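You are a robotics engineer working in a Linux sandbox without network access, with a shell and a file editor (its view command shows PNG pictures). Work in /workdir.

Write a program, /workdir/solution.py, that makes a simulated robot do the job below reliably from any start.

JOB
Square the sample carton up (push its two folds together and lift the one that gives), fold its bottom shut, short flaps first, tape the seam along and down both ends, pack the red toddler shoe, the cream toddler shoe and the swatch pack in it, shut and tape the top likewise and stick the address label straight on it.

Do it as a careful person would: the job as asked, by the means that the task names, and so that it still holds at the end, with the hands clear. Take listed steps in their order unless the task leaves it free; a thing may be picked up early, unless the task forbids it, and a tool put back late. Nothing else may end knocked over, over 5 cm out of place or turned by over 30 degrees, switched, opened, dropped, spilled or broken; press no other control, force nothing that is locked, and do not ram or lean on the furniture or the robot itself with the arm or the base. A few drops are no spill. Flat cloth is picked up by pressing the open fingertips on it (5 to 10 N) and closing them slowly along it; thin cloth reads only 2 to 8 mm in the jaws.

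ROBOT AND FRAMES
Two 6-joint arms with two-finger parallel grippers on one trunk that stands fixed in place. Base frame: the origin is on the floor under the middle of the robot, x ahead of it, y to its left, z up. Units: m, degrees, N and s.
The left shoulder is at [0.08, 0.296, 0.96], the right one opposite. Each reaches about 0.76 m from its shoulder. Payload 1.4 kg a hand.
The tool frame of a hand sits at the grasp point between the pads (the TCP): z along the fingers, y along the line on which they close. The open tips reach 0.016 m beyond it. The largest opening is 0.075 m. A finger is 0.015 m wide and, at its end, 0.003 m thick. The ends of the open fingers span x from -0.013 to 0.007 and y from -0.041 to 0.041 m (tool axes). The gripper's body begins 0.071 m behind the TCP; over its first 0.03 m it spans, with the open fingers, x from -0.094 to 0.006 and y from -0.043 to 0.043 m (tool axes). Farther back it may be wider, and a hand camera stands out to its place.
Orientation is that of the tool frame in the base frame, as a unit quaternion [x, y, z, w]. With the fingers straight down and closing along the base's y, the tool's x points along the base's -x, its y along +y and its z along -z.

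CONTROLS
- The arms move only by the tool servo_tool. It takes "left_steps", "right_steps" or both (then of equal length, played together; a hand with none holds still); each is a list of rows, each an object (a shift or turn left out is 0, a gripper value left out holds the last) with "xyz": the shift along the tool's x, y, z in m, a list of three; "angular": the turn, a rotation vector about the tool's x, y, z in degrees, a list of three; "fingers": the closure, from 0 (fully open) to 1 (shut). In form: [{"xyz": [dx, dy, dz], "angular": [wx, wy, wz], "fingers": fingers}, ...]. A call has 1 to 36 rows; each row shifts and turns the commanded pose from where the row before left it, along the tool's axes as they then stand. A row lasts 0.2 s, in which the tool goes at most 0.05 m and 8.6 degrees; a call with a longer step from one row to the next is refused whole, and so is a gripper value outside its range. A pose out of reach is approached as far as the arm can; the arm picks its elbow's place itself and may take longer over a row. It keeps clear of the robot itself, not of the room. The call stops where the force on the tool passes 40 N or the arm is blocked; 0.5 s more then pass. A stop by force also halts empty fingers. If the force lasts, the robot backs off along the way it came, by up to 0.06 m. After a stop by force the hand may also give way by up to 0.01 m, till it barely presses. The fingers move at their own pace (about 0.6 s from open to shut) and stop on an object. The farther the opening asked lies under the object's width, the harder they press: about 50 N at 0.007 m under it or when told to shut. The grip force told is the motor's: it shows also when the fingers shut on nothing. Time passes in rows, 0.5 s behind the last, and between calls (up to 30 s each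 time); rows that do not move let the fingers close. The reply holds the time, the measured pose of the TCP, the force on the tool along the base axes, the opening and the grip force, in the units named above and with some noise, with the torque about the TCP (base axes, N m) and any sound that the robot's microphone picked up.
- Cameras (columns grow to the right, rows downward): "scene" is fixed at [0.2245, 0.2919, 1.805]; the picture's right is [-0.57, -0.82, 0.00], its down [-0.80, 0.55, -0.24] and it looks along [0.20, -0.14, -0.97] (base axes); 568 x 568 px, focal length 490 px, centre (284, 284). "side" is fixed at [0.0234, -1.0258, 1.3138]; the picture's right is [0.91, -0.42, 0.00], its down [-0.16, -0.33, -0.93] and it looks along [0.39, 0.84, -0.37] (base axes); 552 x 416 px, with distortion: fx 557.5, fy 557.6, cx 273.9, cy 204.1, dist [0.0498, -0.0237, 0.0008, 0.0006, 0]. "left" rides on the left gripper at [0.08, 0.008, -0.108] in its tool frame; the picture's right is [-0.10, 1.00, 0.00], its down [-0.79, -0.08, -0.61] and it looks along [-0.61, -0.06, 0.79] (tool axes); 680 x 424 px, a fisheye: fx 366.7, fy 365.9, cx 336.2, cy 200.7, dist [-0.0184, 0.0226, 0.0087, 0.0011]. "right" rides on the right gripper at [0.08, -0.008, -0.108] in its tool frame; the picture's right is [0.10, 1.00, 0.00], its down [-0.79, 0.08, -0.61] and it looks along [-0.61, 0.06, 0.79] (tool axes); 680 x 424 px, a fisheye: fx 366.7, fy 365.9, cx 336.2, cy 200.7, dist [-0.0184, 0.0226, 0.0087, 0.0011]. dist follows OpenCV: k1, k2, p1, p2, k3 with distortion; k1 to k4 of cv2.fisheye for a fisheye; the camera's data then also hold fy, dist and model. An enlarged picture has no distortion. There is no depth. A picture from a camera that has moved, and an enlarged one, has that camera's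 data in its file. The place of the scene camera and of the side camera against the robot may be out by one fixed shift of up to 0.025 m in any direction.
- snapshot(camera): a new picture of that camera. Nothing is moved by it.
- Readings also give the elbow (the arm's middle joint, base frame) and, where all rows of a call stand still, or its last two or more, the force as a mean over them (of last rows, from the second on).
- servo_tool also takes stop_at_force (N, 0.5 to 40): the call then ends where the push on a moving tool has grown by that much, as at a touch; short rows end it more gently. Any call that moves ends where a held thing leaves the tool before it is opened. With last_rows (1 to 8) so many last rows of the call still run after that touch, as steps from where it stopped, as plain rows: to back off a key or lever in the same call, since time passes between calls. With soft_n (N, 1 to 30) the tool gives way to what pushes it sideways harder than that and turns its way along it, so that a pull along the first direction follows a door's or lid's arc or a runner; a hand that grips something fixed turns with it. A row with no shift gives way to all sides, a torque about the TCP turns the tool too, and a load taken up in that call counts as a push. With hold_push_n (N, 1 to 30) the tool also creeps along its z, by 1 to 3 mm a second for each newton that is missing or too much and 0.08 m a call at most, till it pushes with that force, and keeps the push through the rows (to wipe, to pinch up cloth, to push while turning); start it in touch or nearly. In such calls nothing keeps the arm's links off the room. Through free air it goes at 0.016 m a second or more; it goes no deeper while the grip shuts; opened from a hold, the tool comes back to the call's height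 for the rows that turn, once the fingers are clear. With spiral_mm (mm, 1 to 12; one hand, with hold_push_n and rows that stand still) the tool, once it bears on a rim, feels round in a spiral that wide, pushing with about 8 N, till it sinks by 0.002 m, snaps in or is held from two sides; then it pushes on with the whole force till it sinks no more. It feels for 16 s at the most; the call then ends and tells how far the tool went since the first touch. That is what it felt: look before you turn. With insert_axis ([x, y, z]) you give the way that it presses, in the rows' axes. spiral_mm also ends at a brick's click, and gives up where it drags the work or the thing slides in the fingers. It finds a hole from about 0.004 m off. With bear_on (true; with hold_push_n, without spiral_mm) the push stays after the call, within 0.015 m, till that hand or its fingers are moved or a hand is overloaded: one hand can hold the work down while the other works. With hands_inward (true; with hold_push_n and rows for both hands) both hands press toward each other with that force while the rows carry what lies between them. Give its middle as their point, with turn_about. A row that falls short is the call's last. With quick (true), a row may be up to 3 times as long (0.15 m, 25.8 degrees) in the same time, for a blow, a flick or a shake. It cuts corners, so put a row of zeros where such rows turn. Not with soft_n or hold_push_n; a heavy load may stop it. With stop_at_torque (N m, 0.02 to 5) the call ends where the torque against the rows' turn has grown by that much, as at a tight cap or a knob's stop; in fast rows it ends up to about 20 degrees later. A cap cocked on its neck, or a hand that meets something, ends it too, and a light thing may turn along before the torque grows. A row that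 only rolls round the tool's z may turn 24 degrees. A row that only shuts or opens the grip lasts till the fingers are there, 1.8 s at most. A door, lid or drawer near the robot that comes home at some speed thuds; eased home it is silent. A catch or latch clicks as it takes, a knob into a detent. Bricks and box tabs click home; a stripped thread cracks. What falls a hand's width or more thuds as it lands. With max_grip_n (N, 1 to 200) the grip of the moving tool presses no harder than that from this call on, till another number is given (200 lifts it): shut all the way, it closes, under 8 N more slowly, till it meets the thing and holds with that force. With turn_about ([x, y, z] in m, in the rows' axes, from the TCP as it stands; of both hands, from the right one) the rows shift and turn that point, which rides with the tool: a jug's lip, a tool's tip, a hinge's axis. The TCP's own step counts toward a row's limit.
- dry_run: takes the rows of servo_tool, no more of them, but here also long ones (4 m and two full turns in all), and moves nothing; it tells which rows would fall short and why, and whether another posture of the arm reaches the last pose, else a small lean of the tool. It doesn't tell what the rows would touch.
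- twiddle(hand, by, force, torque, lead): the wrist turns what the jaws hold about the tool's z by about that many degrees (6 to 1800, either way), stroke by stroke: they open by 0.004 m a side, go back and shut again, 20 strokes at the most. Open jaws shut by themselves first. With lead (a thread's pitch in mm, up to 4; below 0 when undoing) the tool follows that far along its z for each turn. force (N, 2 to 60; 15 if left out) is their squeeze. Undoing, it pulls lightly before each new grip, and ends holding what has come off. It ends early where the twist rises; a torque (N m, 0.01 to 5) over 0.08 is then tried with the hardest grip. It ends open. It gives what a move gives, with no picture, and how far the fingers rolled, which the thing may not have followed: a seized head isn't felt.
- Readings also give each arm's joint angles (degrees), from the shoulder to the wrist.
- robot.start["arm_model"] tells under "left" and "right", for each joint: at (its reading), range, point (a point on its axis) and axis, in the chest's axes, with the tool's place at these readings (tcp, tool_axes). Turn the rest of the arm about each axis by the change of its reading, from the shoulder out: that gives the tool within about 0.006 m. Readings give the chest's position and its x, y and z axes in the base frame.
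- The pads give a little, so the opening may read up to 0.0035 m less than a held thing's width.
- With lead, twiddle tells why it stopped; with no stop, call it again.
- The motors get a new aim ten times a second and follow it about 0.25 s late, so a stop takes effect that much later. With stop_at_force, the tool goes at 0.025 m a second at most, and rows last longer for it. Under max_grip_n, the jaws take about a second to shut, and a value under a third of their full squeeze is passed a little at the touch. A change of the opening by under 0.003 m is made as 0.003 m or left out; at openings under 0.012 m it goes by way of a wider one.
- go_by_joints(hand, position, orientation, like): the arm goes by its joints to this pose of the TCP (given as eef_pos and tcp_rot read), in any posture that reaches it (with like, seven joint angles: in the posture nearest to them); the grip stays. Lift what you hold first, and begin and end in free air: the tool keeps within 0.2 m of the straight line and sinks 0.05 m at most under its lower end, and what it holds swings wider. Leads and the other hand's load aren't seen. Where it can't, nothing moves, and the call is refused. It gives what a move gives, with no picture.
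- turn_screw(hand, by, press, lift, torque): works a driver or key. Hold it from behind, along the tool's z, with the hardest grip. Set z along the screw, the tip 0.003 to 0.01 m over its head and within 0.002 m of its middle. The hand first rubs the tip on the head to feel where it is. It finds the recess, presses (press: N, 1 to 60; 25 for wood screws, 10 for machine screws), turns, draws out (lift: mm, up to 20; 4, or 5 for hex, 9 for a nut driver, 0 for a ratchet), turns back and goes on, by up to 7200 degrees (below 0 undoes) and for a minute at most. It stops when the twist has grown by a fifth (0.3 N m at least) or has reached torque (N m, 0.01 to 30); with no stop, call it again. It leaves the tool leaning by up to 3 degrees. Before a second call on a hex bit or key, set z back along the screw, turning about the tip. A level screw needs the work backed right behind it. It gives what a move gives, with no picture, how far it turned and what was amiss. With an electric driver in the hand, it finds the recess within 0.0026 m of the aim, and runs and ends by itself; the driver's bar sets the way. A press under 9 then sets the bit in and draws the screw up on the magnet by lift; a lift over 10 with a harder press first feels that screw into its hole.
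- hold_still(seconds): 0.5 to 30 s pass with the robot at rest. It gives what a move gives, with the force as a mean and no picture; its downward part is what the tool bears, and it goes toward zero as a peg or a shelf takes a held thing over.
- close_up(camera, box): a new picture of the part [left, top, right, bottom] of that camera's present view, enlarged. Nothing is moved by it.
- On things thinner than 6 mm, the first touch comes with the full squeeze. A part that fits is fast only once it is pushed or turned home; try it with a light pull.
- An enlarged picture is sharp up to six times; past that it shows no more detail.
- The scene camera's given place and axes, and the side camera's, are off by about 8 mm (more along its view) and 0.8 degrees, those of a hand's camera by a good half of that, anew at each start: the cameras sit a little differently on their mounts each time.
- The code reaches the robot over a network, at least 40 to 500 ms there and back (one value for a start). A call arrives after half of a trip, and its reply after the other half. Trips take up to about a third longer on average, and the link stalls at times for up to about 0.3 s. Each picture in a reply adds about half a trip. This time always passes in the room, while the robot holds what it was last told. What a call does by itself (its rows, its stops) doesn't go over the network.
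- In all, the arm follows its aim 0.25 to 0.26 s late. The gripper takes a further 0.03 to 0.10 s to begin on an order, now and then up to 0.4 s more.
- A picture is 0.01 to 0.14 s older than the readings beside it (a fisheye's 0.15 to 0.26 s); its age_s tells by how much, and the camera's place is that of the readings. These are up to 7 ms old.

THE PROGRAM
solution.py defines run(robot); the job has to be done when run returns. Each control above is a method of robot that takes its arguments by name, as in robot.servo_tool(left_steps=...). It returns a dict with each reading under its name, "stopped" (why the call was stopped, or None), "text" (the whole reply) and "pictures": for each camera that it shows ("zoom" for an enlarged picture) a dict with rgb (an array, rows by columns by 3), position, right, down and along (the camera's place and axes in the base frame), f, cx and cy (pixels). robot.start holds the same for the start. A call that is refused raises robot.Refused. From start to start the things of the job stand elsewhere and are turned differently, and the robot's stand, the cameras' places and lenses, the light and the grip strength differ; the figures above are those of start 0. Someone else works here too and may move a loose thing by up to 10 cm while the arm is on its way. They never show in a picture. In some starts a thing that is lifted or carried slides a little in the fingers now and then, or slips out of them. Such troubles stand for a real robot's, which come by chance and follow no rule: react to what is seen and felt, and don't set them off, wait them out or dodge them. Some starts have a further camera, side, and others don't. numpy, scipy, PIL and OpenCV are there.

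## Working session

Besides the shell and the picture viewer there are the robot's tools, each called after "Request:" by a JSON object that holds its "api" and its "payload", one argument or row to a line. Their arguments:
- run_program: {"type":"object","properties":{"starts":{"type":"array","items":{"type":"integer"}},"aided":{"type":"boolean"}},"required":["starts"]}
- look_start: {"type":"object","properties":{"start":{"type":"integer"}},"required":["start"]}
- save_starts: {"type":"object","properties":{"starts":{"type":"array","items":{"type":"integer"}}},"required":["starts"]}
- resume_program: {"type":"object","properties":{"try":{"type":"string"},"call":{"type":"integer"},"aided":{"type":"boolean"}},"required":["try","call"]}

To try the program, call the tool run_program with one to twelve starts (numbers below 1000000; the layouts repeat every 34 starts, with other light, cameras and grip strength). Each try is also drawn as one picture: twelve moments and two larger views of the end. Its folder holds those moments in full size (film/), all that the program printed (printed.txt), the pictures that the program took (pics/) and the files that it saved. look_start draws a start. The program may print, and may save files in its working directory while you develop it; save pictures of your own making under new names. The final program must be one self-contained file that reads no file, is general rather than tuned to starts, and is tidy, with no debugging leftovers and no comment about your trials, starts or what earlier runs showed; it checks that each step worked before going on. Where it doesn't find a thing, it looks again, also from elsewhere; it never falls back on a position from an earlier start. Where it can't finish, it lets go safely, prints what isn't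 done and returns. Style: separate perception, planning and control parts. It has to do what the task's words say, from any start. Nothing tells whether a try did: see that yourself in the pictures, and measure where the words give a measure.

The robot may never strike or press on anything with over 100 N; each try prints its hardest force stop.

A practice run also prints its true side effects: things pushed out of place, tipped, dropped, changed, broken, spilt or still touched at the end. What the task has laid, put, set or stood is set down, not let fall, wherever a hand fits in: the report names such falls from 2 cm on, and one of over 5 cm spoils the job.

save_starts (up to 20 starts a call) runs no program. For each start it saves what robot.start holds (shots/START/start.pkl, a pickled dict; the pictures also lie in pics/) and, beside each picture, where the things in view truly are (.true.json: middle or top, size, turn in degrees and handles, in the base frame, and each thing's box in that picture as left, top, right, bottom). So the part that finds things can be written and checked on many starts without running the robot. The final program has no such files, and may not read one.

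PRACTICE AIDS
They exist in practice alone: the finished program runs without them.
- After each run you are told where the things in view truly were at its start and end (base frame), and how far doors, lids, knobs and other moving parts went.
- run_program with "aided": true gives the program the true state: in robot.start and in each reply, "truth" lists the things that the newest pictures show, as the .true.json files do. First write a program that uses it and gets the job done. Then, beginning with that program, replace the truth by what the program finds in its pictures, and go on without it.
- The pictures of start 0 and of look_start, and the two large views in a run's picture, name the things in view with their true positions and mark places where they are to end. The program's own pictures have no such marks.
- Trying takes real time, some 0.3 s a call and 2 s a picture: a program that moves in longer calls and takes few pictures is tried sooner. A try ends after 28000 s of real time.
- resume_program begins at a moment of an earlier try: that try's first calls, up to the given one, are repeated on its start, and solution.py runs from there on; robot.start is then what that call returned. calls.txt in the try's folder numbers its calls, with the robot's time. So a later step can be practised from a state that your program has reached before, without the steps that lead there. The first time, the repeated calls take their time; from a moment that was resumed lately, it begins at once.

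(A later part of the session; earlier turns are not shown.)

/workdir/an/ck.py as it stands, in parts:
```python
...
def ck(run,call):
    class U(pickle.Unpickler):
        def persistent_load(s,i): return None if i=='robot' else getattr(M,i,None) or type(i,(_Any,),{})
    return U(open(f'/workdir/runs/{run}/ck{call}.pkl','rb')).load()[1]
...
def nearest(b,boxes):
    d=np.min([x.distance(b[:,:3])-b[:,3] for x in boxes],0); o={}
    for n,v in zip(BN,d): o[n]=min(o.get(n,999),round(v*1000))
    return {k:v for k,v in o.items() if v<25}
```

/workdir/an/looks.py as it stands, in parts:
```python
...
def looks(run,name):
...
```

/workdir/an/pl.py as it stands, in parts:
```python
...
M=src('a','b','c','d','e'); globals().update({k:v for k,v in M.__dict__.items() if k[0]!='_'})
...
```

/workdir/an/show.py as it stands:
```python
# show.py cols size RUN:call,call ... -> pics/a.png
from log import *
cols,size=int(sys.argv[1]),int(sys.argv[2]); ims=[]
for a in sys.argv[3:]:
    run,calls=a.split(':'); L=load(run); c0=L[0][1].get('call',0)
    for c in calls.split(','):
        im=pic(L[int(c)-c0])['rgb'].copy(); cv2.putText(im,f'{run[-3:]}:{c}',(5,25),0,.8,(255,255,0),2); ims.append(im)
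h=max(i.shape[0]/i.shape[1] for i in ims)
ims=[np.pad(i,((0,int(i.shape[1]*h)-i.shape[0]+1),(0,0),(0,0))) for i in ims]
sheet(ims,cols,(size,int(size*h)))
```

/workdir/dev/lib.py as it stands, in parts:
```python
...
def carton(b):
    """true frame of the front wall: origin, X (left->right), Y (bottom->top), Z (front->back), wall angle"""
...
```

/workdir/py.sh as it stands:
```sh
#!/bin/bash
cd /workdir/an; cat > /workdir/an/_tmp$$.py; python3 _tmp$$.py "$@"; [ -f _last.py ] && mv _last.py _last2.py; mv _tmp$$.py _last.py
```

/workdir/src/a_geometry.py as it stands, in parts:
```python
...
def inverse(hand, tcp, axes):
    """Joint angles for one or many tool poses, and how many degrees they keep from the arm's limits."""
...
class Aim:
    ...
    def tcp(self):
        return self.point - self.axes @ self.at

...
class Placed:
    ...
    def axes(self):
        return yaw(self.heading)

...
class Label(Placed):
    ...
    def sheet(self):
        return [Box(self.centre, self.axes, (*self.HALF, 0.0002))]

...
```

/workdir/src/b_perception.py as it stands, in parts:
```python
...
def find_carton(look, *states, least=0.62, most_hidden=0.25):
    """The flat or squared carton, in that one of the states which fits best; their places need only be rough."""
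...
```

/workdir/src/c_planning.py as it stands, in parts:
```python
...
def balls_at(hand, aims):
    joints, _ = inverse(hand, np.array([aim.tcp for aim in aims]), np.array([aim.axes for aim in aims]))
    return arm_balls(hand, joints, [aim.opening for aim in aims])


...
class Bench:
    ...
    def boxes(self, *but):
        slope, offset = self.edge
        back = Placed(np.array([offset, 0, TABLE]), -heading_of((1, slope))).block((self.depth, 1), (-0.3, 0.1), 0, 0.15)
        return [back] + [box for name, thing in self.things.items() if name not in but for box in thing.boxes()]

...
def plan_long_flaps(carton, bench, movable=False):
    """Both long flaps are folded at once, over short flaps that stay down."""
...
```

```bash
cd /workdir && grep -n "class Carton" -B3 -A95 src/a_geometry.py; grep -n "^OPEN\|SPRUNG" src/a_geometry.py
```

```text
248-
249-
250-@dataclass(frozen=True)
251:class Carton(Placed):
252-    """The squared carton; `along` runs from the left hand's end to the right hand's.
253-
254-    `upper` and `lower` hold the angles of the (short, near, far) flaps; while the carton lies, `upper` is its near end.
255-    """
256-    upper: tuple = OPEN
257-    lower: tuple = OPEN
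258-    lying: bool = False
259-    shear: float = 0.0
260-
261-    @property
262-    def middle(self):
263-        if self.lying:
264-            return at_height(self.centre, TABLE + WIDTH / 2 * cos_sin(self.shear)[0] + BOARD)
265-        return at_height(self.centre, TABLE + HEIGHT / 2 + (FLAP if self.lower == OPEN else BOARD / 2))
266-
267-    @property
268-    def balance_point(self):
269-        """The empty carton's centre of weight, which lies toward its open end."""
270-        return self.middle + (-self.across if self.lying else UP) * 0.013 * ((self.upper == OPEN) - (self.lower == OPEN))
271-
272-    @property
273-    def rim(self):
274-        """Height of the upper long flaps' creases."""
275-        return self.middle[2] + HEIGHT / 2
276-
277-    @property
278-    def top(self):
279-        return self.rim + BOARD / 2
280-
281-    def tipped(self):
282-        """The carton after a quarter turn in which its near side goes up."""
283-        if self.lying:
284-            return replace(self, lying=False)
285-        return replace(self, lying=True, upper=self.lower, lower=self.upper, shear=0.0)
286-
287-    def flattened(self):
288-        """The lying carton as it would be if it fell flat."""
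289-        return FlatCarton(self.spot(WIDTH / 2 * (1 + cos_sin(self.shear)[1]), 0, TABLE), self.heading)
290-
291-    def on_flap(self, outward, angle, radius, gap=0.0):
292-        """A point over an upper flap, given the way that its wall faces, and the direction that folds the flap."""
293-        short = abs(outward @ self.along) > 0.5
294-        c, s = cos_sin(angle)
295-        crease = at_height(self.centre + outward * (LENGTH if short else WIDTH) / 2, self.rim - BOARD * short)
296-        folding = -UP * s - outward * c
297-        return crease + (UP * c - outward * s) * radius - folding * gap, folding
298-
299-    def hollow(self):
300-        """The room between the walls and the open flaps."""
301-        return self.block((-LENGTH / 2, LENGTH / 2), (-WIDTH / 2, WIDTH / 2), 0, self.rim + FLAP - TABLE)
302-
303-    def surround(self):
304-        """Thick walls round the hollow, which no part of a hand can straddle."""
305-        hollow = self.hollow()
306-        return [replace(hollow, centre=hollow.centre + sign * way) for sign in (1, -1) for way in (self.along * LENGTH, self.across * WIDTH)]
307-
308-    def boxes(self):
309-        side, tube = (UP, -self.across) if self.lying else (self.across, UP)
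310-        side = turn(tube, self.shear) @ side
311-        panels = []
312-        for kind, run, size, offset in ((0, side, WIDTH, self.along * (LENGTH + BOARD) / 2),
313-                                        (1, self.along, LENGTH, side * (WIDTH + BOARD) / 2)):
314-            crease = HEIGHT / 2 - BOARD * (1 - kind)
315-            for sign in (1, -1):
316-                wall = self.middle + sign * offset
317-                inward = np.cross(tube, run) * (sign if kind == 0 else -sign)
318-                panels.append(Box(wall, np.column_stack([run, tube, inward]), (size / 2, crease, BOARD / 2)))
319-                for end, angles in ((tube, self.upper), (-tube, self.lower)):
320-                    c, s = cos_sin(angles[kind * (1 + (sign > 0))])
321-                    out = end * c + inward * s
322-                    panels.append(Box(wall + end * crease + out * FLAP / 2, np.column_stack([run, out, inward * c - end * s]),
323-                                      (size / 2 - 0.003, FLAP / 2, BOARD / 2)))
324-        return panels
325-
326-
327-# --- The other things ---
328-
329-@dataclass(frozen=True)
330-class Gun(Placed):
331-    """The tape gun, head first. It is canted from its proper side about its length, and its head is pitched up.
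332-
333-    RESTS holds the cant and pitch in which it can come to rest; the points below are taken from its middle.
334-    """
335-    cant: float = 0.0
336-    pitch: float = 0.0
337-    RESTS = ((0, 0), (180, 0), (90, 7), (270, 22))
338-    GRIPPED, SQUEEZE = (0.015, 0.044), 200
339-    HANDLE, ROLL, ROLLER = np.array([[-0.0868, -0.0175, 0], [0.036, 0.007, 0], [0.141, -0.050, 0]])
340-    ROLL_RADIUS, ROLLER_RADIUS, HALF_WIDTH = 0.0555, 0.012, 0.029
341-    WEIGHT, WEIGHT_AT = 5.4, np.array([0.02, 0, 0])
342-
343-    @property
344-    def frame(self):
345-        return self.axes @ turn(LEFTWARD, -self.pitch) @ turn(AHEAD, self.cant)
346-
204:OPEN, SPRUNG, SHUT = (0, 0, 0), (90, 50, 50), (90, 90, 90)
```

```bash
cd /workdir && awk '{if($1+0>0)c=$1+0; if($1=="pic")c=$2+0} c>=84&&c<=104' runs/066_start106/trace.txt | cut -c1-160; python3 an/show.py 3 420 066_start106:90,98,102
```

```text
 84  214s settle.come.push_flaps   l[0 0 -3] r[1 0 0] c[476 -30 876] h-84 t-89 w91 b:48,47,0,0 t:0,-,0,1  
 85  216s settle.come.push_flaps   l[0 -1 2] c[476 -30 876] h-84 t-89 w91 b:48,47,0,0 t:0,-,0,1  
 86  220s push_flaps.fold.WORK     l[-1 -7 -3]f4 r[2 8 -1]f4 c[475 -28 876] h-84 t-89 w90 b:150,159,0,0 t:0,-,0,1  
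 88  237s fold.EASE                l[-1 -1 7] r[-2 2 -1] c[475 -28 876] h-84 t-89 w90 b:93,98,0,0 t:0,-,0,1  
 89  239s fold.GO                  l[-1 -1 7] r[-2 3 -3] c[475 -28 876] h-84 t-89 w90 b:93,98,0,0 t:0,-,0,1  
   pic 90 close_up scene
   SEE carton 0.2s [483 -28] -83.7 err [8 1] 0.6 shear 0 
=== 4 fold the long bottom flaps (call 90, real 232s)
   PLAN strain 0.61
 91  247s follow.travel.come       l[-2 -1 -2] r[0 -1 -8] c[475 -28 876] h-84 t-89 w90 b:93,98,0,0 t:0,-,0,1  
 92  248s come.push_flaps.fold     l[2 1 0] r[-6 -3 -16] c[472 -29 876] h-84 t-89 w90 b:93,98,0,0 t:0,-,0,0  
 93  249s settle.come.push_flaps   r[-4 -3 -16] c[472 -29 876] h-84 t-89 w90 b:93,98,0,0 t:0,-,0,0  
 94  251s settle.come.push_flaps   l[1 1 -1] r[-3 -2 -15] c[472 -29 876] h-84 t-89 w90 b:93,98,0,1 t:0,-,0,0  
 95  255s push_flaps.fold.WORK     l[27 -19 37]f7 r[40 11 35]f7 c[523 -70 892] h-122 t-75 w91 b:92,102,4,38 t:0,-,5,0  
!! Trying again: a flap does not go down.
 96  258s draw_back.let_go         l[0 0 -1] r[15 6 24] c[512 -100 882] h-114 t-85 w87 b:92,98,2,38 t:0,-,2,0  
 97  266s follow.travel.stand_aside l[-1 0 1] r[13 -4 -31] b:-,-,-,- t:-,-,-,-  
   pic 98 close_up scene
   SEE carton 1.7s NONE   
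102  272s follow.travel.stand_aside l[2 1 1] r[4 1 -14] b:-,-,-,- t:-,-,-,-  
   pic 103 close_up scene
   SEE carton 1.8s NONE   
104  277s follow.travel.stand_aside l[1 -4 1] r[2 -1 0] b:-,-,-,- t:-,-,-,-  
ERR IndexError list index out of range <module>:7 <module>:7 pic:11 p=dict(list(e[2]['pictures'].values())[0]); p['rgb']=cv2.imdecode(p['rgb'],1); return p
```

```bash
cd /workdir && grep -n "^def \|^class " src/c_planning.py; sed -n '/^def plan_short_flaps/,/^def gun_phases/p' src/c_planning.py | head -150
```

```text
24:def arm_balls(hand, joints, opening, load=NO_BALLS):
39:def balls_at(hand, aims):
44:def gap_to_boxes(balls, boxes):
48:def gap_between(first, second):
53:def gap_to_robot_and_table(balls):
60:class Bench:
85:class Stroke:
130:def tune(build, place, bench, movable=False, but=(), **ranges):
153:def cheapest(strokes):
157:def best_place(plan, carton, bench):
173:def find_route(hand, start, goal, opening, load, boxes, other):
209:def aim_of(hand, joints, like):
214:def aside(hand, swing):
219:def hand_axes(place, hand, pitch=0.0, lean=0.0, roll=0.0):
225:def both(aim, *keys, hands=tuple(SIDE)):
229:def of_hand(hand, left, right):
235:def line_of_sight(distance):
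239:def plan_peek(spot, bench, work):
250:def plan_sight(flat, bench, pitch, lean, roll):
267:def plan_drag(flat, bench, goal):
288:def plan_square(flat, bench, movable=False):
352:def plan_stand(carton, bench, goal):
387:def plan_tip(carton, bench, goal, movable=False):
416:def plan_shift(carton, bench, goal):
452:def turning_spot(liked, bench):
470:def plan_bend(carton, bench):
488:def plan_short_flaps(carton, bench, bend, backing=None, movable=False):
511:def long_flap_aim(carton, hand, pitch, lean, along, angle, force, gap=0.006, radius=0.065):
520:def plan_long_flaps(carton, bench, movable=False):
535:def second_flap_stroke(carton, left_pitch, right_pitch, left_lean, right_lean):
559:def plan_second_flap(carton, bench, movable=False):
563:def astride_aim(carton, hand, lean, along, angle, press=0.0, hold=0.0, gap=0.0, back=0.0):
578:def plan_straddle(carton, bench, movable=False):
609:class Hold:
643:def gun_aim(tilt, point, axes, of=ZERO, borne=1.0, **more):
648:def gun_phases(gun, tilt):
655:def plan_carry_gun(carton, bench, home, rolled, movable):
685:def plan_fetch_gun(carton, bench, home, movable=False):
695:def tape_phases(carton, tilt, top_angle, leg_angle, lean, along):
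727:def plan_tape(carton, bench, movable=False):
741:def plan_pack(carton, bench, name, spot, heelward, movable=False):
781:def plan_label(carton, bench, bite, movable=False):
def plan_short_flaps(carton, bench, bend, backing=None, movable=False):
    """Each hand folds the short flap at its end by `bend` degrees, unless it is `backing` its wall against the other hand.
    Two fingertips at each end keep the tube square meanwhile."""
    def build(carton, left_pitch, right_pitch, lean, across, radius):
        def aim(hand, angle, force, gap=0.004, out=0):
            if hand == backing:
                angle, force, out = 0, 0.7 * force * max(cos_sin(angle)[0], 0), -0.015 - radius
            point, folding = carton.on_flap(-SIDE[hand] * carton.along, angle, radius + out, gap)
            leaning = np.interp(angle, (0, 90, 135, 160), (42, lean, 15, 8))
            axes = hand_axes(carton, hand, of_hand(hand, left_pitch, right_pitch), leaning, 90)
            return Aim(point + carton.across * across, axes, 0.055, folding * force, OUTER_CORNER)

        rest = 0.6 * bend
        phases = {'come': both(aim, (0, 0, 0.055, 0.005), (0, 0, 0.025)),
                  'work': both(aim, *[(angle, min(angle / 15, 3 + angle / 100)) for angle in np.linspace(0, bend, 9)]),
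                  'ease': both(aim, (0.85 * bend, 3), (0.7 * bend, 1), (0.55 * bend, 0)),
                  'go': both(aim, (0.55 * bend, 0, 0.04, -0.015), (25, 0, 0.05, 0.025))}
        return Stroke(phases, replace(carton, upper=(170, 0, 0)).boxes(), result=replace(carton, upper=(rest, 0, 0)))

    return tune(build, carton, bench, movable, left_pitch=(0, 2, 30), right_pitch=(0, 2, 30), lean=(22, 26, 36),
                across=(-0.02, 0, 0.025), radius=(0.054, 0.06, 0.063))


def long_flap_aim(carton, hand, pitch, lean, along, angle, force, gap=0.006, radius=0.065):
    """The left hand works the near long flap and the right hand the far one."""
    point, folding = carton.on_flap(-SIDE[hand] * carton.across, angle, radius, gap)
    axes = hand_axes(carton, hand, pitch - angle / 12, lean, 90)
    rest = carton.upper[of_hand(hand, 1, 2)]
    force = np.clip(0.17 * (angle - rest), 0, force) if rest else force
    return Aim(point - SIDE[hand] * carton.along * along, axes, push=folding * force)


def plan_long_flaps(carton, bench, movable=False):
    """Both long flaps are folded at once, over short flaps that stay down."""
    def build(carton, left_pitch, right_pitch, left_lean, right_lean, along):
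        def aim(hand, *key):
            return long_flap_aim(carton, hand, *of_hand(hand, (left_pitch, left_lean), (right_pitch, right_lean)), along, *key)

        phases = {'come': both(aim, (0, 0, 0.03, 0.1), (0, 0, 0.025, 0.062)),
                  'work': both(aim, *LONG_FLAP_FORCES),
                  'ease': both(aim, (75, 2), (50, 0), (30, 0)),
                  'go': both(aim, (20, 0, 0.01, 0.085))}
        return Stroke(phases, result=replace(carton, upper=SPRUNG))

    return tune(build, carton, bench, movable, along=(0, 0, 0.012, 2), **{**LONG_FLAP_POSTURES, 'right_pitch': (0, 12, 28, 2)})


def second_flap_stroke(carton, left_pitch, right_pitch, left_lean, right_lean):
    """One hand bears on the long flap that is further down, which keeps the carton still while the other hand folds the second."""
    _, near, far = carton.upper
    (bearer, folder), first = ('left', 'right') if near > far else ('right', 'left'), max(near, far)

    def aim(hand, *key):
        posture = of_hand(hand, (left_pitch, left_lean), (right_pitch, right_lean))
        return long_flap_aim(carton, hand, *posture, 0.035 if hand == bearer else -0.005, *key)

    def bear(angle, force, against=ZERO):
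        return replace(aim(bearer, angle, 0, 0.006, 0.06), push=-UP * force - 0.6 * at_height(against, 0))

    folding = [aim(folder, *key) for key in LONG_FLAP_FORCES]
    phases = {'come over': {bearer: [bear(first - 8, 0).shifted(UP * up) for up in (0.05, 0.02)]},
              'press': {bearer: [bear(first, 0), bear(60, 8), bear(75, 11), bear(90, 18)]},
              'come round': {folder: [aim(folder, 0, 0, 0.03, 0.1), aim(folder, 0, 0, 0.025, 0.062)]},
              'fold': {folder: folding, bearer: [bear(90, 18, aim.push) for aim in folding]},
              'ease': both(aim, (90, 6), (75, 2), (50, 0), (30, 0)),
              'go': both(aim, (20, 0, 0.01, 0.085))}
    sweep = [box for angle in (30, 50, 70) for box in replace(carton, upper=(90, *of_hand(folder, (angle, 90), (90, angle)))).boxes()
             if box.centre[2] > carton.top]
    return Stroke(phases, gaps=gap_to_boxes(balls_at(bearer, phases['press'][bearer][-1:]), sweep), result=replace(carton, upper=SPRUNG))


def plan_second_flap(carton, bench, movable=False):
    return tune(second_flap_stroke, carton, bench, movable, **LONG_FLAP_POSTURES)


def astride_aim(carton, hand, lean, along, angle, press=0.0, hold=0.0, gap=0.0, back=0.0):
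    """The lower fingertip stays on one spot of the short flap and the upper pad on the far flap's edge, for neither slides."""
    depth = 0.0565
    tip = carton.spot(0, WIDTH / 2 - 0.0355, carton.rim - 0.003)
    edge, folding = carton.on_flap(carton.across, angle, FLAP, 0)
    span = math.sqrt(np.sum((edge - tip) ** 2) - depth ** 2)
    pitch = heading_of(((edge - tip)[2], (tip - edge) @ carton.across)) + heading_of((depth, span))
    axes, down = hand_axes(carton, hand, pitch, lean, 90), turn(carton.along, pitch) @ -UP
    opening = min(span - 0.002 + gap, FULL_OPENING)
    upper = LEFTWARD * np.sign(axes[2, 1]) * opening / 2
    push = -UP * np.interp(angle, (30, 60), (6, 4.5)) - carton.across * np.interp(angle, (0, 10, 18, 32), (0, 1.6, 1.6, 0.3))
    return Aim(edge - folding * gap - SIDE[hand] * carton.along * along - axes[:, 2] * back, axes, opening, push * press,
               OUTER_CORNER + upper - axes.T @ down * depth, -hold, OUTER_CORNER - upper)


def plan_straddle(carton, bench, movable=False):
    """For short flaps that spring up: the lower fingertips hold them down while the closing jaws fold the far flap over them.
    Then the right hand takes that flap over, and the left one folds the near flap."""
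    def build(carton, last, lean, along, **postures):
        def astride(hand, *key):
            return astride_aim(carton, hand, lean, along, *key)

        def away(hand):
            out = astride(hand, last, 0, 0, 0.008, 0.075)
            return [astride(hand, last, 0, 0, 0.008, 0.004), out, out.shifted(UP * 0.05)]

        second = second_flap_stroke(replace(carton, upper=(90, 0, last)), **postures)
        press = second.phases.pop('press')['right']
        phases = {'come': both(astride, (0, 0, 0, 0.04, 0.095), (0, 0, 0, 0.033, 0.055)),
                  'hold': both(astride, (0, 0, 0, 0.01, 0.03), (0, 0, 4, 0.003)),
                  'work': both(astride, *[(angle, min(angle / 10, 1), 4) for angle in np.linspace(0, last, 12)]),
                  'leave': {'left': [astride('left', last, 1.9, 4)], 'right': away('right')},
                  'come over': second.phases.pop('come over'),
                  'take over': {'right': press[:2]},
                  'yield': {'left': away('left')},
                  'press': {'right': press[2:]},
                  **second.phases}
        bodies = np.array([balls_at(hand, path[-1:])[0, len(FINGER_BALLS):] for hand, path in phases['work'].items()])
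        return replace(second, phases=phases, gaps=[*gap_to_boxes(bodies, carton.boxes()) + 0.008, *second.gaps])

    return tune(build, carton, bench, movable, last=(54, 58, 59, 2), lean=(36, 44, 54), along=(0.072, 0.08, 0.088), **LONG_FLAP_POSTURES)


# --- Taping ---

@dataclass(frozen=True)
class Hold:
    """Where the middle and the axes of a held thing lie in the tool's frame."""
    middle: np.ndarray
    axes: np.ndarray

    @staticmethod
    def at(point, tilt, lean=0, roll=0):
        """The hold of a tool that grips this point of the thing from above, its fingers tilted toward the thing's x and leant about it."""
        tool = turn(AHEAD, lean) @ turn(LEFTWARD, -tilt) @ yaw(roll) @ np.diag([-1.0, 1, -1])
        return Hold(-tool.T @ point, tool.T)

    @property
    def grip(self):
        """The point of the thing that lies between the pads."""
        return -self.middle @ self.axes

    def bearing(self, thing, share):
        return {'weight': thing.WEIGHT * share, 'weight_at': self.middle + self.axes @ thing.WEIGHT_AT}

    def balls(self, balls):
        balls = np.array(balls, float)
        return np.column_stack([self.middle + balls[:, :3] @ self.axes.T, balls[:, 3]])

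    def aim(self, point, axes, of=ZERO, **more):
        """The aim that brings the thing's point `of` there and gives the thing these axes."""
        return Aim(point, axes @ self.axes.T, at=self.middle + self.axes @ of, **more)


GUN_GRIP = np.array([-0.056, Gun.HANDLE[1], -0.002])
```

```bash
cd /workdir && python3 an/show.py 3 420 066_start106:90,98,103; tail -8 runs/066_start106/trace.txt | cut -c1-150
```

```text
   pic 103 close_up scene
   SEE carton 1.8s NONE   
104  277s follow.travel.stand_aside l[1 -4 1] r[2 -1 0] b:-,-,-,- t:-,-,-,-  
   pic 105 close_up scene
   SEE carton 1.9s NONE   
TROUBLE the carton is not as it should be
!! FAILED 4 fold the long bottom flaps Trouble('the carton is not as it should be')
   pic 106 snapshot scene
```

View /workdir/pics/a.png

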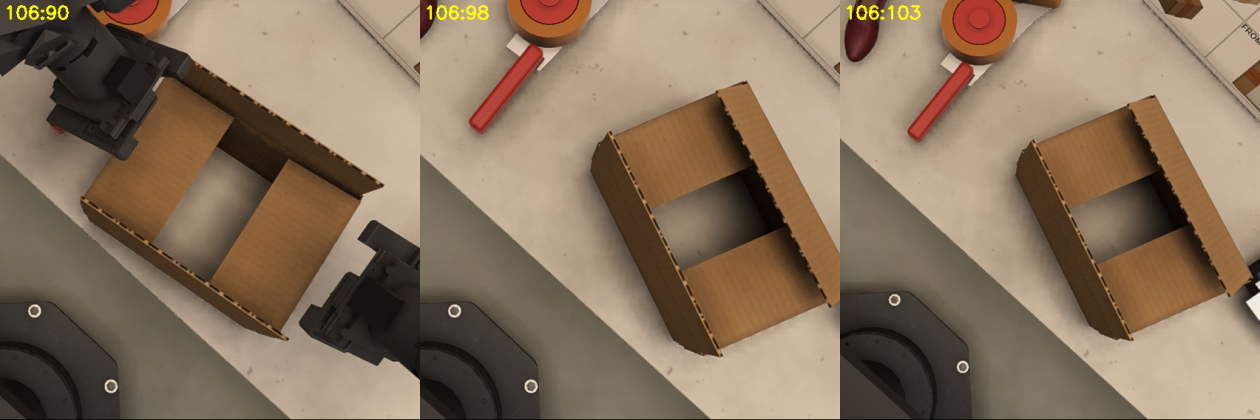

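```bash
cd /workdir && sed -n 1,172p src/c_planning.py; cat an/ck.py | head -60; cat an/looks.py
```

```text
# ======================================================================================================
# PLANNING
# ======================================================================================================

# --- Room for the arms ---

FINGER_BALLS = np.array([(x, side * y, z, radius) for x, y, z, radius in (
    (-0.003, 0, 0.008, 0.005), (0, 0.002, -0.02, 0.006), (-0.035, 0.003, -0.02, 0.006),
    (-0.002, 0.008, -0.055, 0.01), (-0.065, 0.008, -0.055, 0.01)) for side in (1, -1)])
HAND_BALLS = np.array([(x, y, -0.087, 0.016) for x in (-0.08, -0.044, -0.008) for y in (-0.029, 0.029)]
                      + [(-0.044, 0, -0.13, 0.033), (-0.044, 0, -0.17, 0.04), (0.04, 0, -0.122, 0.012), (0.092, 0, -0.124, 0.024)])
LINK_RADII = (0.038, 0.048, 0.042, 0.04, 0.044, 0.075, 0.05, 0.05, 0.045, 0.042, 0.042)
NO_BALLS = np.zeros((0, 4))
TRUNK = Box(np.array([0, 0, 0.66]), EYE, (0.165, 0.435, 0.205))
MAST = Box(np.array([-0.06, 0, 1.3]), EYE, (0.056, 0.056, 0.5))
ROUND_TRUNK = replace(TRUNK, half=(0.185, 0.45, 0.225))
SHOULDERS = np.array([(0.08, 0.3 * side, z, 0.064) for side in (1, -1) for z in (0.88, 0.92, 0.96)])
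UNSEEN_THINGS = Box(np.array([0.55, 0, TABLE]), EYE, (0.35, 0.7, 0.08))
JOINT_MARGIN, CLEARANCE = 7, 0.014
FINGERS_DOWN = np.array([[0, -1, 0], [-1, 0, 0], [0, 0, -1.0]])


def arm_balls(hand, joints, opening, load=NO_BALLS):
    """Balls (x, y, z, radius) round an arm, from its fingertips to its shoulder, and round what it holds."""
    tcp, axes, elbow, forearm_end = forward(hand, joints)
    local = np.vstack([FINGER_BALLS, HAND_BALLS, load])
    spread = np.r_[np.resize((0.5, -0.5), len(FINGER_BALLS)), np.zeros(len(local) - len(FINGER_BALLS))][:, None] * LEFTWARD
    tool = tcp[..., None, :] + (local[:, :3] + np.asarray(opening)[..., None, None] * spread) @ np.swapaxes(axes, -1, -2)
    wrist, swing = tcp - axes @ WRIST_TO_TCP, turn(UP, -SIDE[hand] * np.asarray(joints)[..., 0])[..., 1]
    links = [wrist + np.cross(wrist - forearm_end, swing) * 0.73]
    links += [elbow + (forearm_end - elbow) * share + np.cross(forearm_end - elbow, swing) * bulge
              for share, bulge in ((1, 0), (0.8, 0.03), (0.6, 0.06), (0.4, 0.07), (0.19, 0.11), (0, 0))]
    links += [elbow + (arm_base(hand) - elbow) * share for share in (0.25, 0.5, 0.75, 1)]
    centres = np.concatenate([tool, np.stack(links, -2)], -2)
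    return np.concatenate([centres, np.broadcast_to(np.r_[local[:, 3], LINK_RADII], centres.shape[:-1])[..., None]], -1)


def balls_at(hand, aims):
    joints, _ = inverse(hand, np.array([aim.tcp for aim in aims]), np.array([aim.axes for aim in aims]))
    return arm_balls(hand, joints, [aim.opening for aim in aims])


def gap_to_boxes(balls, boxes):
    return np.min([(box.distance(balls[..., :3]) - balls[..., 3]).min(-1) for box in boxes] + [np.ones(balls.shape[:-2])], axis=0)


def gap_between(first, second):
    apart = np.linalg.norm(first[..., :, None, :3] - second[..., None, :, :3], axis=-1)
    return (apart - first[..., :, None, 3] - second[..., None, :, 3]).min((-1, -2), initial=1)


def gap_to_robot_and_table(balls):
    outer = balls[..., len(FINGER_BALLS):-9, :]
    return np.min([(outer[..., 2] - outer[..., 3]).min(-1) - TABLE, gap_to_boxes(balls[..., :-9, :], [TRUNK]), gap_to_boxes(balls, [MAST]),
                   gap_between(balls[..., :-8, :], SHOULDERS), gap_between(balls[..., :-9, :], balls[..., -4:, :]) - 0.015], axis=0)


@dataclass
class Bench:
    """What stands on the table, the table's front edge as (slope, offset), and how deep its middle is free."""
    edge: tuple
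    things: dict
    depth: float = 0.42

    def beyond_edge(self, points):
        return points[..., 0] - np.polyval(self.edge, points[..., 1])

    def boxes(self, *but):
        slope, offset = self.edge
        back = Placed(np.array([offset, 0, TABLE]), -heading_of((1, slope))).block((self.depth, 1), (-0.3, 0.1), 0, 0.15)
        return [back] + [box for name, thing in self.things.items() if name not in but for box in thing.boxes()]

    def room_for(self, carton):
        """How far the carton keeps from the other things, and its footing from the table's edge."""
        flat = isinstance(carton, FlatCarton)
        length, width = (carton.HALF, HEIGHT / 2) if flat else (LENGTH / 2, HEIGHT / 2 if carton.lying else WIDTH / 2)
        footing = carton.block((-length, length), (-width, width), 0, 0).corners()
        width += FLAP * (flat or carton.lying)
        outline = edge_points([carton.block((-length, length), (-width, width), 0.02, 0.02)])
        return [self.beyond_edge(footing).min(), min(box.distance(outline).min() for box in self.boxes()) + (0.006 if flat else -0.01)]


@dataclass
class Stroke:
    """The phases of a piece of work, each with the hands' paths.

    All of a hand but its first `bare` balls keeps off the boxes of the `work`, with a margin that is smaller by `snug`.
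    """
    phases: dict
    work: list = ()
    bare: int = len(FINGER_BALLS)
    snug: float = 0.0
    load: np.ndarray = field(default_factory=NO_BALLS.copy)
    gaps: list = ()
    result: object = None
    place: object = None
    strain: float = 0.0
    cost: float = 0.0

    @property
    def sound(self):
        return self.strain < 0.8

    def tracks(self):
        """Each hand's aims through all phases, in step."""
        tracks = {hand: [] for paths in self.phases.values() for hand in paths}
        for paths in self.phases.values():
            count = max(len(path) for path in paths.values())
            for hand, track in tracks.items():
                path = paths.get(hand) or track[-1:] or next(later[hand][:1] for later in self.phases.values() if hand in later)
                track += path + path[-1:] * (count - len(path))
        return tracks

    def strains(self, boxes):
        """For each aim and each limit: 0 while the margin is kept, 1 at the limit."""
        slacks, gaps, arms = [], [self.gaps], []
        for hand, track in self.tracks().items():
            joints, slack = inverse(hand, np.array([aim.tcp for aim in track]), np.array([aim.axes for aim in track]))
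            balls = arm_balls(hand, joints, [aim.opening for aim in track], self.load if hand == 'left' else NO_BALLS)
            own = np.concatenate([balls[:, :len(FINGER_BALLS) + len(HAND_BALLS)], balls[:, -len(LINK_RADII):]], axis=1)
            slacks.append(slack)
            gaps += [gap_to_boxes(own, boxes), gap_to_boxes(own[:, self.bare:], self.work) + self.snug, gap_to_robot_and_table(own)]
            arms.append(balls)
        if len(arms) == 2:
            gaps.append(gap_between(*arms) - 0.004)
        return np.concatenate([1 - np.concatenate(slacks) / JOINT_MARGIN, 1 - np.concatenate(gaps) / CLEARANCE]).clip(0)


def tune(build, place, bench, movable=False, but=(), **ranges):
    """The stroke build(place, **values) that best keeps its margins.

    Each range is (low, liked, high) or (low, liked, high, weight). With `movable`, the place is sought too.
    """
    if movable:
        ranges.update(dx=(-0.15, 0, 0.15), dy=(-0.15, 0, 0.15), turned=(-50, 0, 50))
    low, liked, high, weight = np.array([(*span, 1)[:4] for span in ranges.values()], float).T
    boxes = bench.boxes(*but)

    def stroke_for(x):
        values = dict(zip(ranges, low + x * (high - low)))
        spot = place.moved(values.pop('dx'), values.pop('dy'), values.pop('turned')) if movable else place
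        stroke = build(spot, **values)
        return replace(stroke, place=spot, gaps=[*stroke.gaps, *(bench.room_for(spot) if movable else ())])

    start = np.clip((liked - low) / (high - low), 0.005, 0.995)
    best = least_squares(lambda x: np.r_[stroke_for(x).strains(boxes), weight * (x - start)], start,
                         bounds=(0, 1), max_nfev=22, ftol=0.01, xtol=0.002)
    stroke = stroke_for(best.x)
    return replace(stroke, strain=stroke.strains(boxes).max(), cost=best.cost)


def cheapest(strokes):
    return min(strokes, key=lambda stroke: stroke.cost)


def best_place(plan, carton, bench):
    """Where the carton should stand for a plan and can be brought to, with the stroke that goes with it."""
    def rated(heading, ahead=0.0):
        stroke = plan(carton.moved(ahead, 0, wrap(heading - carton.heading)), bench, movable=True)
        way = np.r_[(stroke.place.centre - carton.centre)[:2], stroke.place.heading - carton.heading]
        rooms = np.array([bench.room_for(carton.moved(*way * share))[1] for share in np.linspace(0, 1, 7)])
        squeeze = max(min(rooms[0], CLEARANCE) - rooms.min(), 0) / CLEARANCE
        return replace(stroke, cost=stroke.cost + np.sum((way / (0.3, 0.3, 70)) ** 2) + 3 * squeeze ** 2)

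    best = cheapest(map(rated, (np.clip(carton.heading, -100, -80), -115, -62)))
    for ahead, heading in itertools.product((0.02, -0.03), (-80, -103, -70)):
        if best.strain > 0.6:
            best = cheapest([best, rated(heading, ahead)])
    return best


from pl import *
import pickle
class _Any:
    def __init__(s,*a,**k): pass
def ck(run,call):
    class U(pickle.Unpickler):
        def persistent_load(s,i): return None if i=='robot' else getattr(M,i,None) or type(i,(_Any,),{})
    return U(open(f'/workdir/runs/{run}/ck{call}.pkl','rb')).load()[1]
BN=['tip']*2+['fing']*8+['palm']*6+['wr1','wr2','stalk','cam']+['motor','fend','f8','f6','f4','bulge','elb','u1','u2','u3','u4']
def nearest(b,boxes):
    d=np.min([x.distance(b[:,:3])-b[:,3] for x in boxes],0); o={}
    for n,v in zip(BN,d): o[n]=min(o.get(n,999),round(v*1000))
    return {k:v for k,v in o.items() if v<25}
"""all recorded looks of a finder"""
from cal import *
def sees(run):
    f=open(f'/workdir/runs/{run}/see.pkl','rb'); out=[]
    while 1:
        try: out.append(pickle.load(f))
        except Exception: return out
def looks(run,name):
    L=None
    for s in sees(run):
        if s[0]!=name: continue
        L=L or load(run); base=L[0][1].get('call',0) if isinstance(L,list) else 0
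        try: r=L[s[5]]
        except Exception: continue
        p=r[2]['pictures']
        if 'zoom' in p: yield s,Look(V(p['zoom']).placed(s[1],s[2]),s[3],s[4])
```

```bash
cd /workdir && grep -n "LONG_FLAP_POSTURES =\|LONG_FLAP_FORCES =" -A1 src/c_planning.py; ./py.sh <<'E'
from ck import *
j=ck('066_start106',90)
s=M.plan_long_flaps(j.carton,j.bench)
print(s.strain, j.carton)
for h in ('left','right'):
    for a in s.phases['come'][h]+s.phases['work'][h][:3]:
        b=M.balls_at(h,[a])[0]
        print(h,a.tcp.round(3),a.axes[:,2].round(2),nearest(b,j.carton.boxes()), M.inverse(h,a.tcp,a.axes)[1].round(1))
E
cat an/cal.py | head -30; grep -h "come.push_flaps.fold" runs/06[2456]_*/trace.txt | head -0; for d in runs/06[2456]_*; do sed -n '/=== 4 /,/=== 5 /p' $d/trace.txt | grep -E "PLAN|settle.come.push_flaps|come.push_flaps.fold|WORK" | head -6 | grep -B1 -E "PLAN|WORK" | head -4| sed -E 's/ +/ /g; s/ c\[.*//; s/.*push_flaps(.fold)?//' | tr '\n' ' '; echo ${d:5}; done
```

```text
466:LONG_FLAP_FORCES = ((0, 0), (3, 3), (8, 5.5), (15, 8), (30, 8.5), (45, 8), (60, 7), (75, 6.5), (90, 7))
467:LONG_FLAP_POSTURES = {'left_pitch': (10, 30, 40), 'right_pitch': (0, 12, 30), 'left_lean': (30, 42, 50), 'right_lean': (25, 42, 50)}
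468-
0.6085849785466263 Carton(centre=array([ 0.4831, -0.0277,  0.74  ]), heading=np.float64(-83.72355943342843), upper=(91.2, 0, 0), lower=(0, 0, 0), lying=False, shear=np.float64(0.3450365558116435))
left [ 0.361 -0.028  1.035] [ 0.46 -0.69 -0.56] {} 63.0
left [ 0.366 -0.028  0.997] [ 0.46 -0.69 -0.56] {'tip': 21} 56.4
left [ 0.385 -0.026  1.   ] [ 0.46 -0.69 -0.56] {'tip': 2, 'fing': 9} 59.4
left [ 0.389 -0.025  1.001] [ 0.46 -0.69 -0.56] {'tip': -2, 'fing': 5} 60.2
left [ 0.394 -0.025  1.001] [ 0.45 -0.69 -0.56] {'tip': -6, 'fing': -1} 61.3
right [ 0.594 -0.029  1.036] [ 0.22  0.79 -0.57] {} 2.7
right [ 0.589 -0.029  0.998] [ 0.22  0.79 -0.57] {'tip': 13, 'fing': 3, 'stalk': 20} 20.8
right [ 0.57  -0.031  1.001] [ 0.22  0.79 -0.57] {'tip': -6, 'fing': -3} 33.2
right [ 0.567 -0.032  1.001] [ 0.21  0.79 -0.57] {'tip': -4, 'fing': 1} 34.8
right [ 0.561 -0.032  1.001] [ 0.21  0.79 -0.57] {'tip': 2, 'fing': 6} 37.5
"""offline calibration from a run's log"""
from ck import *
import glob,re
H={}; exec(open('/workdir/dev/h.py').read().split('def _true_carton')[1].split('def _mm')[0].join(['def _true_carton','']),M.__dict__,H)
def V(p): return View({**p,'rgb':cv2.imdecode(p['rgb'],1) if p['rgb'].ndim<3 else p['rgb']})
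def data(run):
    f=open(f'/workdir/runs/{run}/log.pkl','rb'); HL={'left':[],'right':[]}; T={}
    while 1:
        n,kw,r=pickle.load(f); T.update(names(r.get('truth')))
        if 'left_joint angles' in r: rd=r
        if n=='snapshot':
            v=V(r['pictures'][kw['camera']])
            if kw['camera']=='scene': white=table_white(v); HL={'left':[],'right':[]}
            else: HL[kw['camera']].append((Look(v,table_white(v)),np.delete(rd[kw['camera']+'_joint angles'],2)))
        if n=='close_up' and HL['left']: lk=Look(V(r['pictures']['zoom']),white); break
    c=H['_true_carton'](T,set(T)); tr=c and FlatCarton(c[1],heading_of(c[2][:,0]))
    return find_carton(lk,find_flat_carton(lk)),lk,HL,tr
def overlay(c,path):
    ims=[]
    for lk,v,d in zip(c.looks[1:],c.views[1:],c.distances[1:]):
        im=lk.view.rgb.copy(); im[np.abs(d)<1]=(0,255,255); P=edge_points(c.flat.boxes())[outline_of(v,c.flat.boxes())]
        for p in v.project(P): cv2.circle(im,tuple(int(x) for x in p.round()),3,(255,0,0),-1)
        h='left' if len(ims)<len(c.hand_looks['left']) else 'right'
        for p in (c.tips[h] if c.tips[h] is not None else []): cv2.circle(im,tuple(int(x) for x in p.round()),5,(0,255,0),-1)
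        ims.append(cv2.resize(im,(340,212),interpolation=cv2.INTER_AREA))
    ims+=[ims[0]*0]*(-len(ims)%5); cv2.imwrite(path,np.vstack([np.hstack(ims[i:i+5]) for i in range(0,len(ims),5)])[...,::-1])
 PLAN strain 0.05 --  r[2 1 2] .WORK l[3 1 0]f7 r[7 4 0]f7 062_start100
 PLAN strain 0.05 --  l[-1 1 -2] r[-2 1 0] .WORK l[2 -1 -1]f7 r[11 1 -1]f7 062_start101
 PLAN strain 0.07 --  l[1 1 1] .WORK l[1 -1 2]f7 r[7 0 2]f7 062_start102
 PLAN strain 0.05  l[1 1 -2] r[0 0 1] .WORK l[2 0 0]f7 r[-6 1 -1]f7 062_start103
 PLAN strain 0.05 --  r[0 1 -1] .WORK l[3 -1 0]f7 r[8 3 2]f7 062_start78
 PLAN strain 0.06 --  r[1 -2 -4] .WORK l[1 0 -1]f7 r[4 -4 -1]f7 062_start85
 PLAN strain 0.05 --  r[-1 0 -2] .WORK l[2 -1 -1]f7 r[-2 2 2]f7 062_start88
 PLAN strain 0.05 --  r[0 0 1] .WORK l[-3 3 -12]f7 r[-7 11 3]f7 062_start89
 PLAN strain 0.05 --  r[1 0 1] .WORK l[1 -1 0]f7 r[2 -1 1]f7 062_start97
062_start98
 PLAN strain 0.05 --  r[-2 0 0] .WORK l[2 -2 3]f7 r[8 3 1]f7 062_start99
 PLAN strain 0.05 --  r[1 2 2] .WORK l[1 0 1]f7 r[10 2 1]f7 064_start104
 PLAN strain 0.05 --  r[1 2 3] .WORK l[3 1 0]f7 r[6 3 0]f7 064_start105
 93 255s handle.WORK l[1 5 -6]f7 r[0 -8 -3]f7  PLAN strain 0.04 --  r[1 1 -2] 064_start106
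 PLAN strain 0.05 --  l[-1 -1 1] r[-1 0 -2] .WORK l[2 2 1]f7 r[-5 1 -1]f7 064_start107
 PLAN strain 0.05  l[1 1 0] r[-2 -1 -1] .WORK l[1 0 -1]f7 r[6 2 2]f7 064_start108
 PLAN strain 0.05  l[1 1 0] r[-2 -1 1] .WORK l[3 -3 3]f7 r[-2 -3 0]f7 064_start109
 PLAN strain 0.05 --  r[0 1 2] .WORK l[2 -2 0]f7 r[4 3 0]f7 064_start110
 PLAN strain 0.05 --  r[-2 -1 2] .WORK l[3 -1 -1]f7 r[6 3 1]f7 064_start111
 PLAN strain 0.05 --  l[1 2 0] .WORK l[3 -3 -1]f7 r[6 1 1]f7 064_start112
 PLAN strain 0.05 --  r[1 1 2] .WORK l[4 0 -2]f7 r[9 2 0]f7 064_start89
 PLAN strain 0.05 --  l[-1 -1 1] .WORK l[-2 4 -22]f7 r[-15 19 5]f7 064_start98
 PLAN strain 0.05 --  l[-1 0 0] .WORK l[3 -1 1]f7 r[1 3 0]f7 064_start99
 PLAN strain 0.05 --  r[-1 2 2] .WORK l[1 -1 1]f7 r[10 3 1]f7 065_start104
 PLAN strain 0.05 --  r[-2 0 0] .WORK l[3 -2 2]f7 r[-1 4 1]f7 065_start105
 88 237s handle.WORK l[-2 3 -10]f7 r[7 -8 -5]f7  PLAN strain 0.04 --  r[-1 0 -4] 065_start106
 PLAN strain 0.05 --  r[0 -1 -3] .WORK l[-8 -1 -27]f7 r[-13 3 -10]f7 065_start107
 PLAN strain 0.05  l[1 0 1] r[-1 -1 0] .WORK l[2 -1 0]f7 r[0 2 0]f7 065_start108
 PLAN strain 0.05 --  r[0 -2 0] .WORK l[1 -3 3]f7 r[1 -2 0]f7 065_start109
 PLAN strain 0.05  l[0 0 0] r[0 0 2] .WORK l[2 -1 2]f7 r[-3 4 1]f7 065_start110
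 PLAN strain 0.05  l[1 0 0] r[-2 0 0] .WORK l[3 0 -1]f7 r[-3 2 -1]f7 065_start111
 PLAN strain 0.05 --  l[0 1 0] r[1 1 5] .WORK l[0 -3 1]f7 r[8 3 1]f7 066_start104
 PLAN strain 0.61 --  l[1 1 -1] r[-3 -2 -15] .WORK l[27 -19 37]f7 r[40 11 35]f7 066_start106
 PLAN strain 0.05 --  r[-1 -2 -1] .WORK l[3 1 -1]f7 r[4 4 1]f7 066_start108
 PLAN strain 0.05 --  r[-1 1 3] .WORK l[1 -3 3]f7 r[4 2 -1]f7 066_start109
 PLAN strain 0.05 --  l[1 2 -1] .WORK l[1 0 0]f7 r[2 4 1]f7 066_start110
```

```bash
cd /workdir && sed -n '/^class Look/,/^def find_carton/p' src/b_perception.py; sed -n '/^def flap_angle/,/^def /p' src/b_perception.py; ./py.sh <<'E'
from looks import *
j=ck('066_start106',90)
for st,c in (('064_start104',None),):
    import glob
    cs=sorted(int(re.findall(r'ck(\d+)',f)[0]) for f in glob.glob(f'/workdir/runs/{st}/ck*.pkl'))
    k=ck(st,cs[4]); s=M.plan_long_flaps(k.carton,k.bench)
    for a in s.phases['come']['right']: print(a.tcp.round(3),a.axes[:,2].round(2),nearest(M.balls_at('right',[a])[0],k.carton.boxes()))
ims=[]
for s,lk in looks('066_start106','carton'):
    if s[5]<95: continue
    for up in ((91,0,0),(91,0,38),(91,38,0)):
        c=M.replace(j.carton,upper=up)
        f=M.find_carton(lk,c,least=.62); print(s[5],up,f and (f.centre,f.heading,f.shear))
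    im=lk.view.rgb.copy(); im[lk.brown]=im[lk.brown]//2+np.array([0,0,120],np.uint8); ims.append(im)
sheet(ims,3,420)
E
```

```text
class Look:
    """A view with its colours against the table's (how red, yellow and bright) and the part that the arms hide."""

    def __init__(self, view, white, balls=()):
        self.view = view
        self.pixel = (view.origin[2] - TABLE - 0.05) / view.focus[0]
        level = (cv2.GaussianBlur(view.rgb.astype(np.float32), (0, 0), 0.7) + 2) / (white + 2)
        self.red = np.log(level[..., 0] / level[..., 1])
        self.yellow = np.log(level[..., 1] / level[..., 2])
        self.bright = level[..., 1]
        warm = self.red + self.yellow
        self.brown = (warm > 0.27) & (self.red > 0.3 * self.yellow) & (self.red < 1.5 * self.yellow) & (self.bright > 0.045)
        self.card = self.brown & (warm < 0.85) & (self.bright > 0.2)
        self.reddish = (self.red > 0.35) & (self.yellow < 0.35 * self.red)
        self.blue = (self.yellow < -0.2) & (self.red < 0.05)
        self.dark = (self.bright < 0.45) & (np.abs(self.red) + np.abs(self.yellow) < 0.3) | (self.bright < 0.1)
        hidden = np.zeros(self.red.shape, np.uint8)
        for ball in balls:
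            centre = np.clip(view.project(ball[:3]), -1e5, 1e5).astype(int)
            cv2.circle(hidden, tuple(centre.tolist()), int((ball[3] + 0.012) / view.pixel_size(ball[:3])), 1, -1)
        self.hidden = hidden > 0

    def patches(self, mask, z, least=0.0):
        """Each connected part of a mask, with the rectangle that it covers on the level z: (part, place, length, width)."""
        for part in blobs(mask):
            contour = max(cv2.findContours(part.astype(np.uint8), cv2.RETR_EXTERNAL, cv2.CHAIN_APPROX_NONE)[0], key=len)
            points = self.view.on_level(contour[:, 0], z)[:, :2].astype(np.float32)
            if cv2.contourArea(points) < least:
                return
            centre, size, angle = cv2.minAreaRect(points * 1000)
            place = Placed(np.array([centre[0] / 1000, centre[1] / 1000, z]), angle + 90 * (size[1] > size[0]))
            yield part, place, max(size) / 1000, min(size) / 1000

    def clean(self, mask, specks=0.0, gaps=0.0):
        """A mask without specks and gaps up to these radii."""
        if specks:
            mask = morph(mask, cv2.MORPH_OPEN, specks / self.pixel)
        return morph(mask, cv2.MORPH_CLOSE, gaps / self.pixel) if gaps else mask

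    def at(self, image, points):
        return sample(image.astype(float), self.view.project(np.array(points)))

    def fit(self, mask, model, count, reach=0.012):
        """Fits the outline of model(x), a list of boxes, to a mask; gives x and the share of the outline that agrees."""
        distance, x = signed_distance(mask), np.zeros(count + 1)
        size = self.view.pixel_size(model(x)[0].centre)
        for scale in (reach, reach / 3, 0.0015):
            outline = outline_of(self.view, model(x))
            seen = outline & (self.at(self.hidden, edge_points(model(x))) < 0.5)
            if seen.sum() <= 0.45 * outline.sum():
                return x, 0.0

            def misfit(x):
                """The last of x is how many mm the mask spills over the outline."""
                return (self.at(distance, edge_points(model(x))[seen]) * size + x[-1] / 1000) / scale

            x = least_squares(lambda x: np.r_[misfit(x), 0.02 * x, x[-1] * 0.001 / scale], x, loss='cauchy', max_nfev=15, ftol=1e-3).x
        agrees = np.abs(misfit(x)) < 2.2
        slopes = np.array([misfit(x + step) - misfit(x - step) for step in np.eye(count + 1)[:2] * 2])[:, agrees] * 1.5 / 4
        return x, float(agrees.mean()) * (np.linalg.eigvalsh(slopes @ slopes.T)[0] > 3 and abs(x[-1]) < 7)


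def nudged(thing, x):
    """A thing shifted by x[0] and x[1] mm and turned by x[2] degrees."""
    return thing.moved(x[0] / 1000, x[1] / 1000, x[2])


def in_reach(place, farthest=0.78):
    return 0.15 < place.centre[0] < farthest and abs(place.centre[1]) < 0.68


def find_flat_carton(look):
    mask = look.clean(look.card, 0.002, 0.005)
    for _, place, length, width in look.patches(look.clean(mask, 0.02), TABLE + 0.01, 0.05):
        if abs(length - 2 * FlatCarton.HALF) < 0.04 and abs(width - HEIGHT - 2 * FLAP) < 0.04:
            def slot_brightness(flat):
                return min(look.at(look.bright, [flat.spot(along, across, TABLE + 0.012) for across in (-0.11, -0.08, 0.08, 0.11)]).mean()
                           for along in WIDTH - flat.HALF + np.arange(-0.02, 0.02, 0.001))

            flat = min((FlatCarton(place.centre, wrap(place.heading + half) - 90) for half in (90, 270)), key=slot_brightness)
            x, agreement = look.fit(mask, lambda x: nudged(flat, x).boxes(), 3)
            if agreement > 0.6:
                return nudged(flat, x)
    return None


def find_carton(look, *states, least=0.62, most_hidden=0.25):
def flap_angle(look, carton, outward):
    """How far the upper long flap on the side `outward` is folded, by where its free edge shows: 0 if none does, None if it is hidden."""
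    spread = np.linspace(-0.46, 0.46, 23)[:, None] * carton.along * LENGTH
    contrasts = {}
    for angle in range(14, 66):
        edge = carton.on_flap(outward, angle, FLAP)[0] + spread
        edge = edge[look.at(look.hidden, edge) < 0.5]
        if len(edge) < 12:
            return None
        sides = [look.at(look.bright, edge + outward * step) for step in (-0.002, 0.002)]
        contrasts[angle] = np.median(np.abs(np.log(sides[0] / sides[1])))
    return max(contrasts, key=contrasts.get) if max(contrasts.values()) > 0.15 else 0


def find_gun(look):
[ 0.508 -0.109  1.038] [ 0.09  0.72 -0.69] {}
[ 0.503 -0.11   1.   ] [ 0.09  0.72 -0.69] {'tip': 15, 'fing': 9}
98 (91, 0, 0) None
98 (91, 0, 38) (array([ 0.5296, -0.103 ,  0.74  ]), np.float64(-113.96097289712189), np.float64(-2.09840429301104))
98 (91, 38, 0) (array([ 0.5226, -0.1418,  0.74  ]), np.float64(-64.1962977721651), np.float64(40.13410363353678))
103 (91, 0, 0) None
103 (91, 0, 38) (array([ 0.5296, -0.1032,  0.74  ]), np.float64(-113.88586483465139), np.float64(-2.3043584161799853))
103 (91, 38, 0) None
105 (91, 0, 0) None
105 (91, 0, 38) (array([ 0.5298, -0.1032,  0.74  ]), np.float64(-113.85810106599763), np.float64(-2.290893862899792))
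105 (91, 38, 0) None
ERR error OpenCV(4.12.0) :-1: error: (-5:Bad argument) in function 'resize'
> Overload resolution failed:
>  - Can't parse 'dsize'. Input argument doesn't provide sequence protocol
>  - Can't parse 'dsize'. Input argument doesn't provide sequence protocol
 <module>:15 <module>:15 sheet:20 ims=[cv2.resize(np.ascontiguousarray(i),size,interpolation=cv2.INTER_AREA) for i in ims]; ims+=[ims[0]*0]*(-len(ims)%cols)
```

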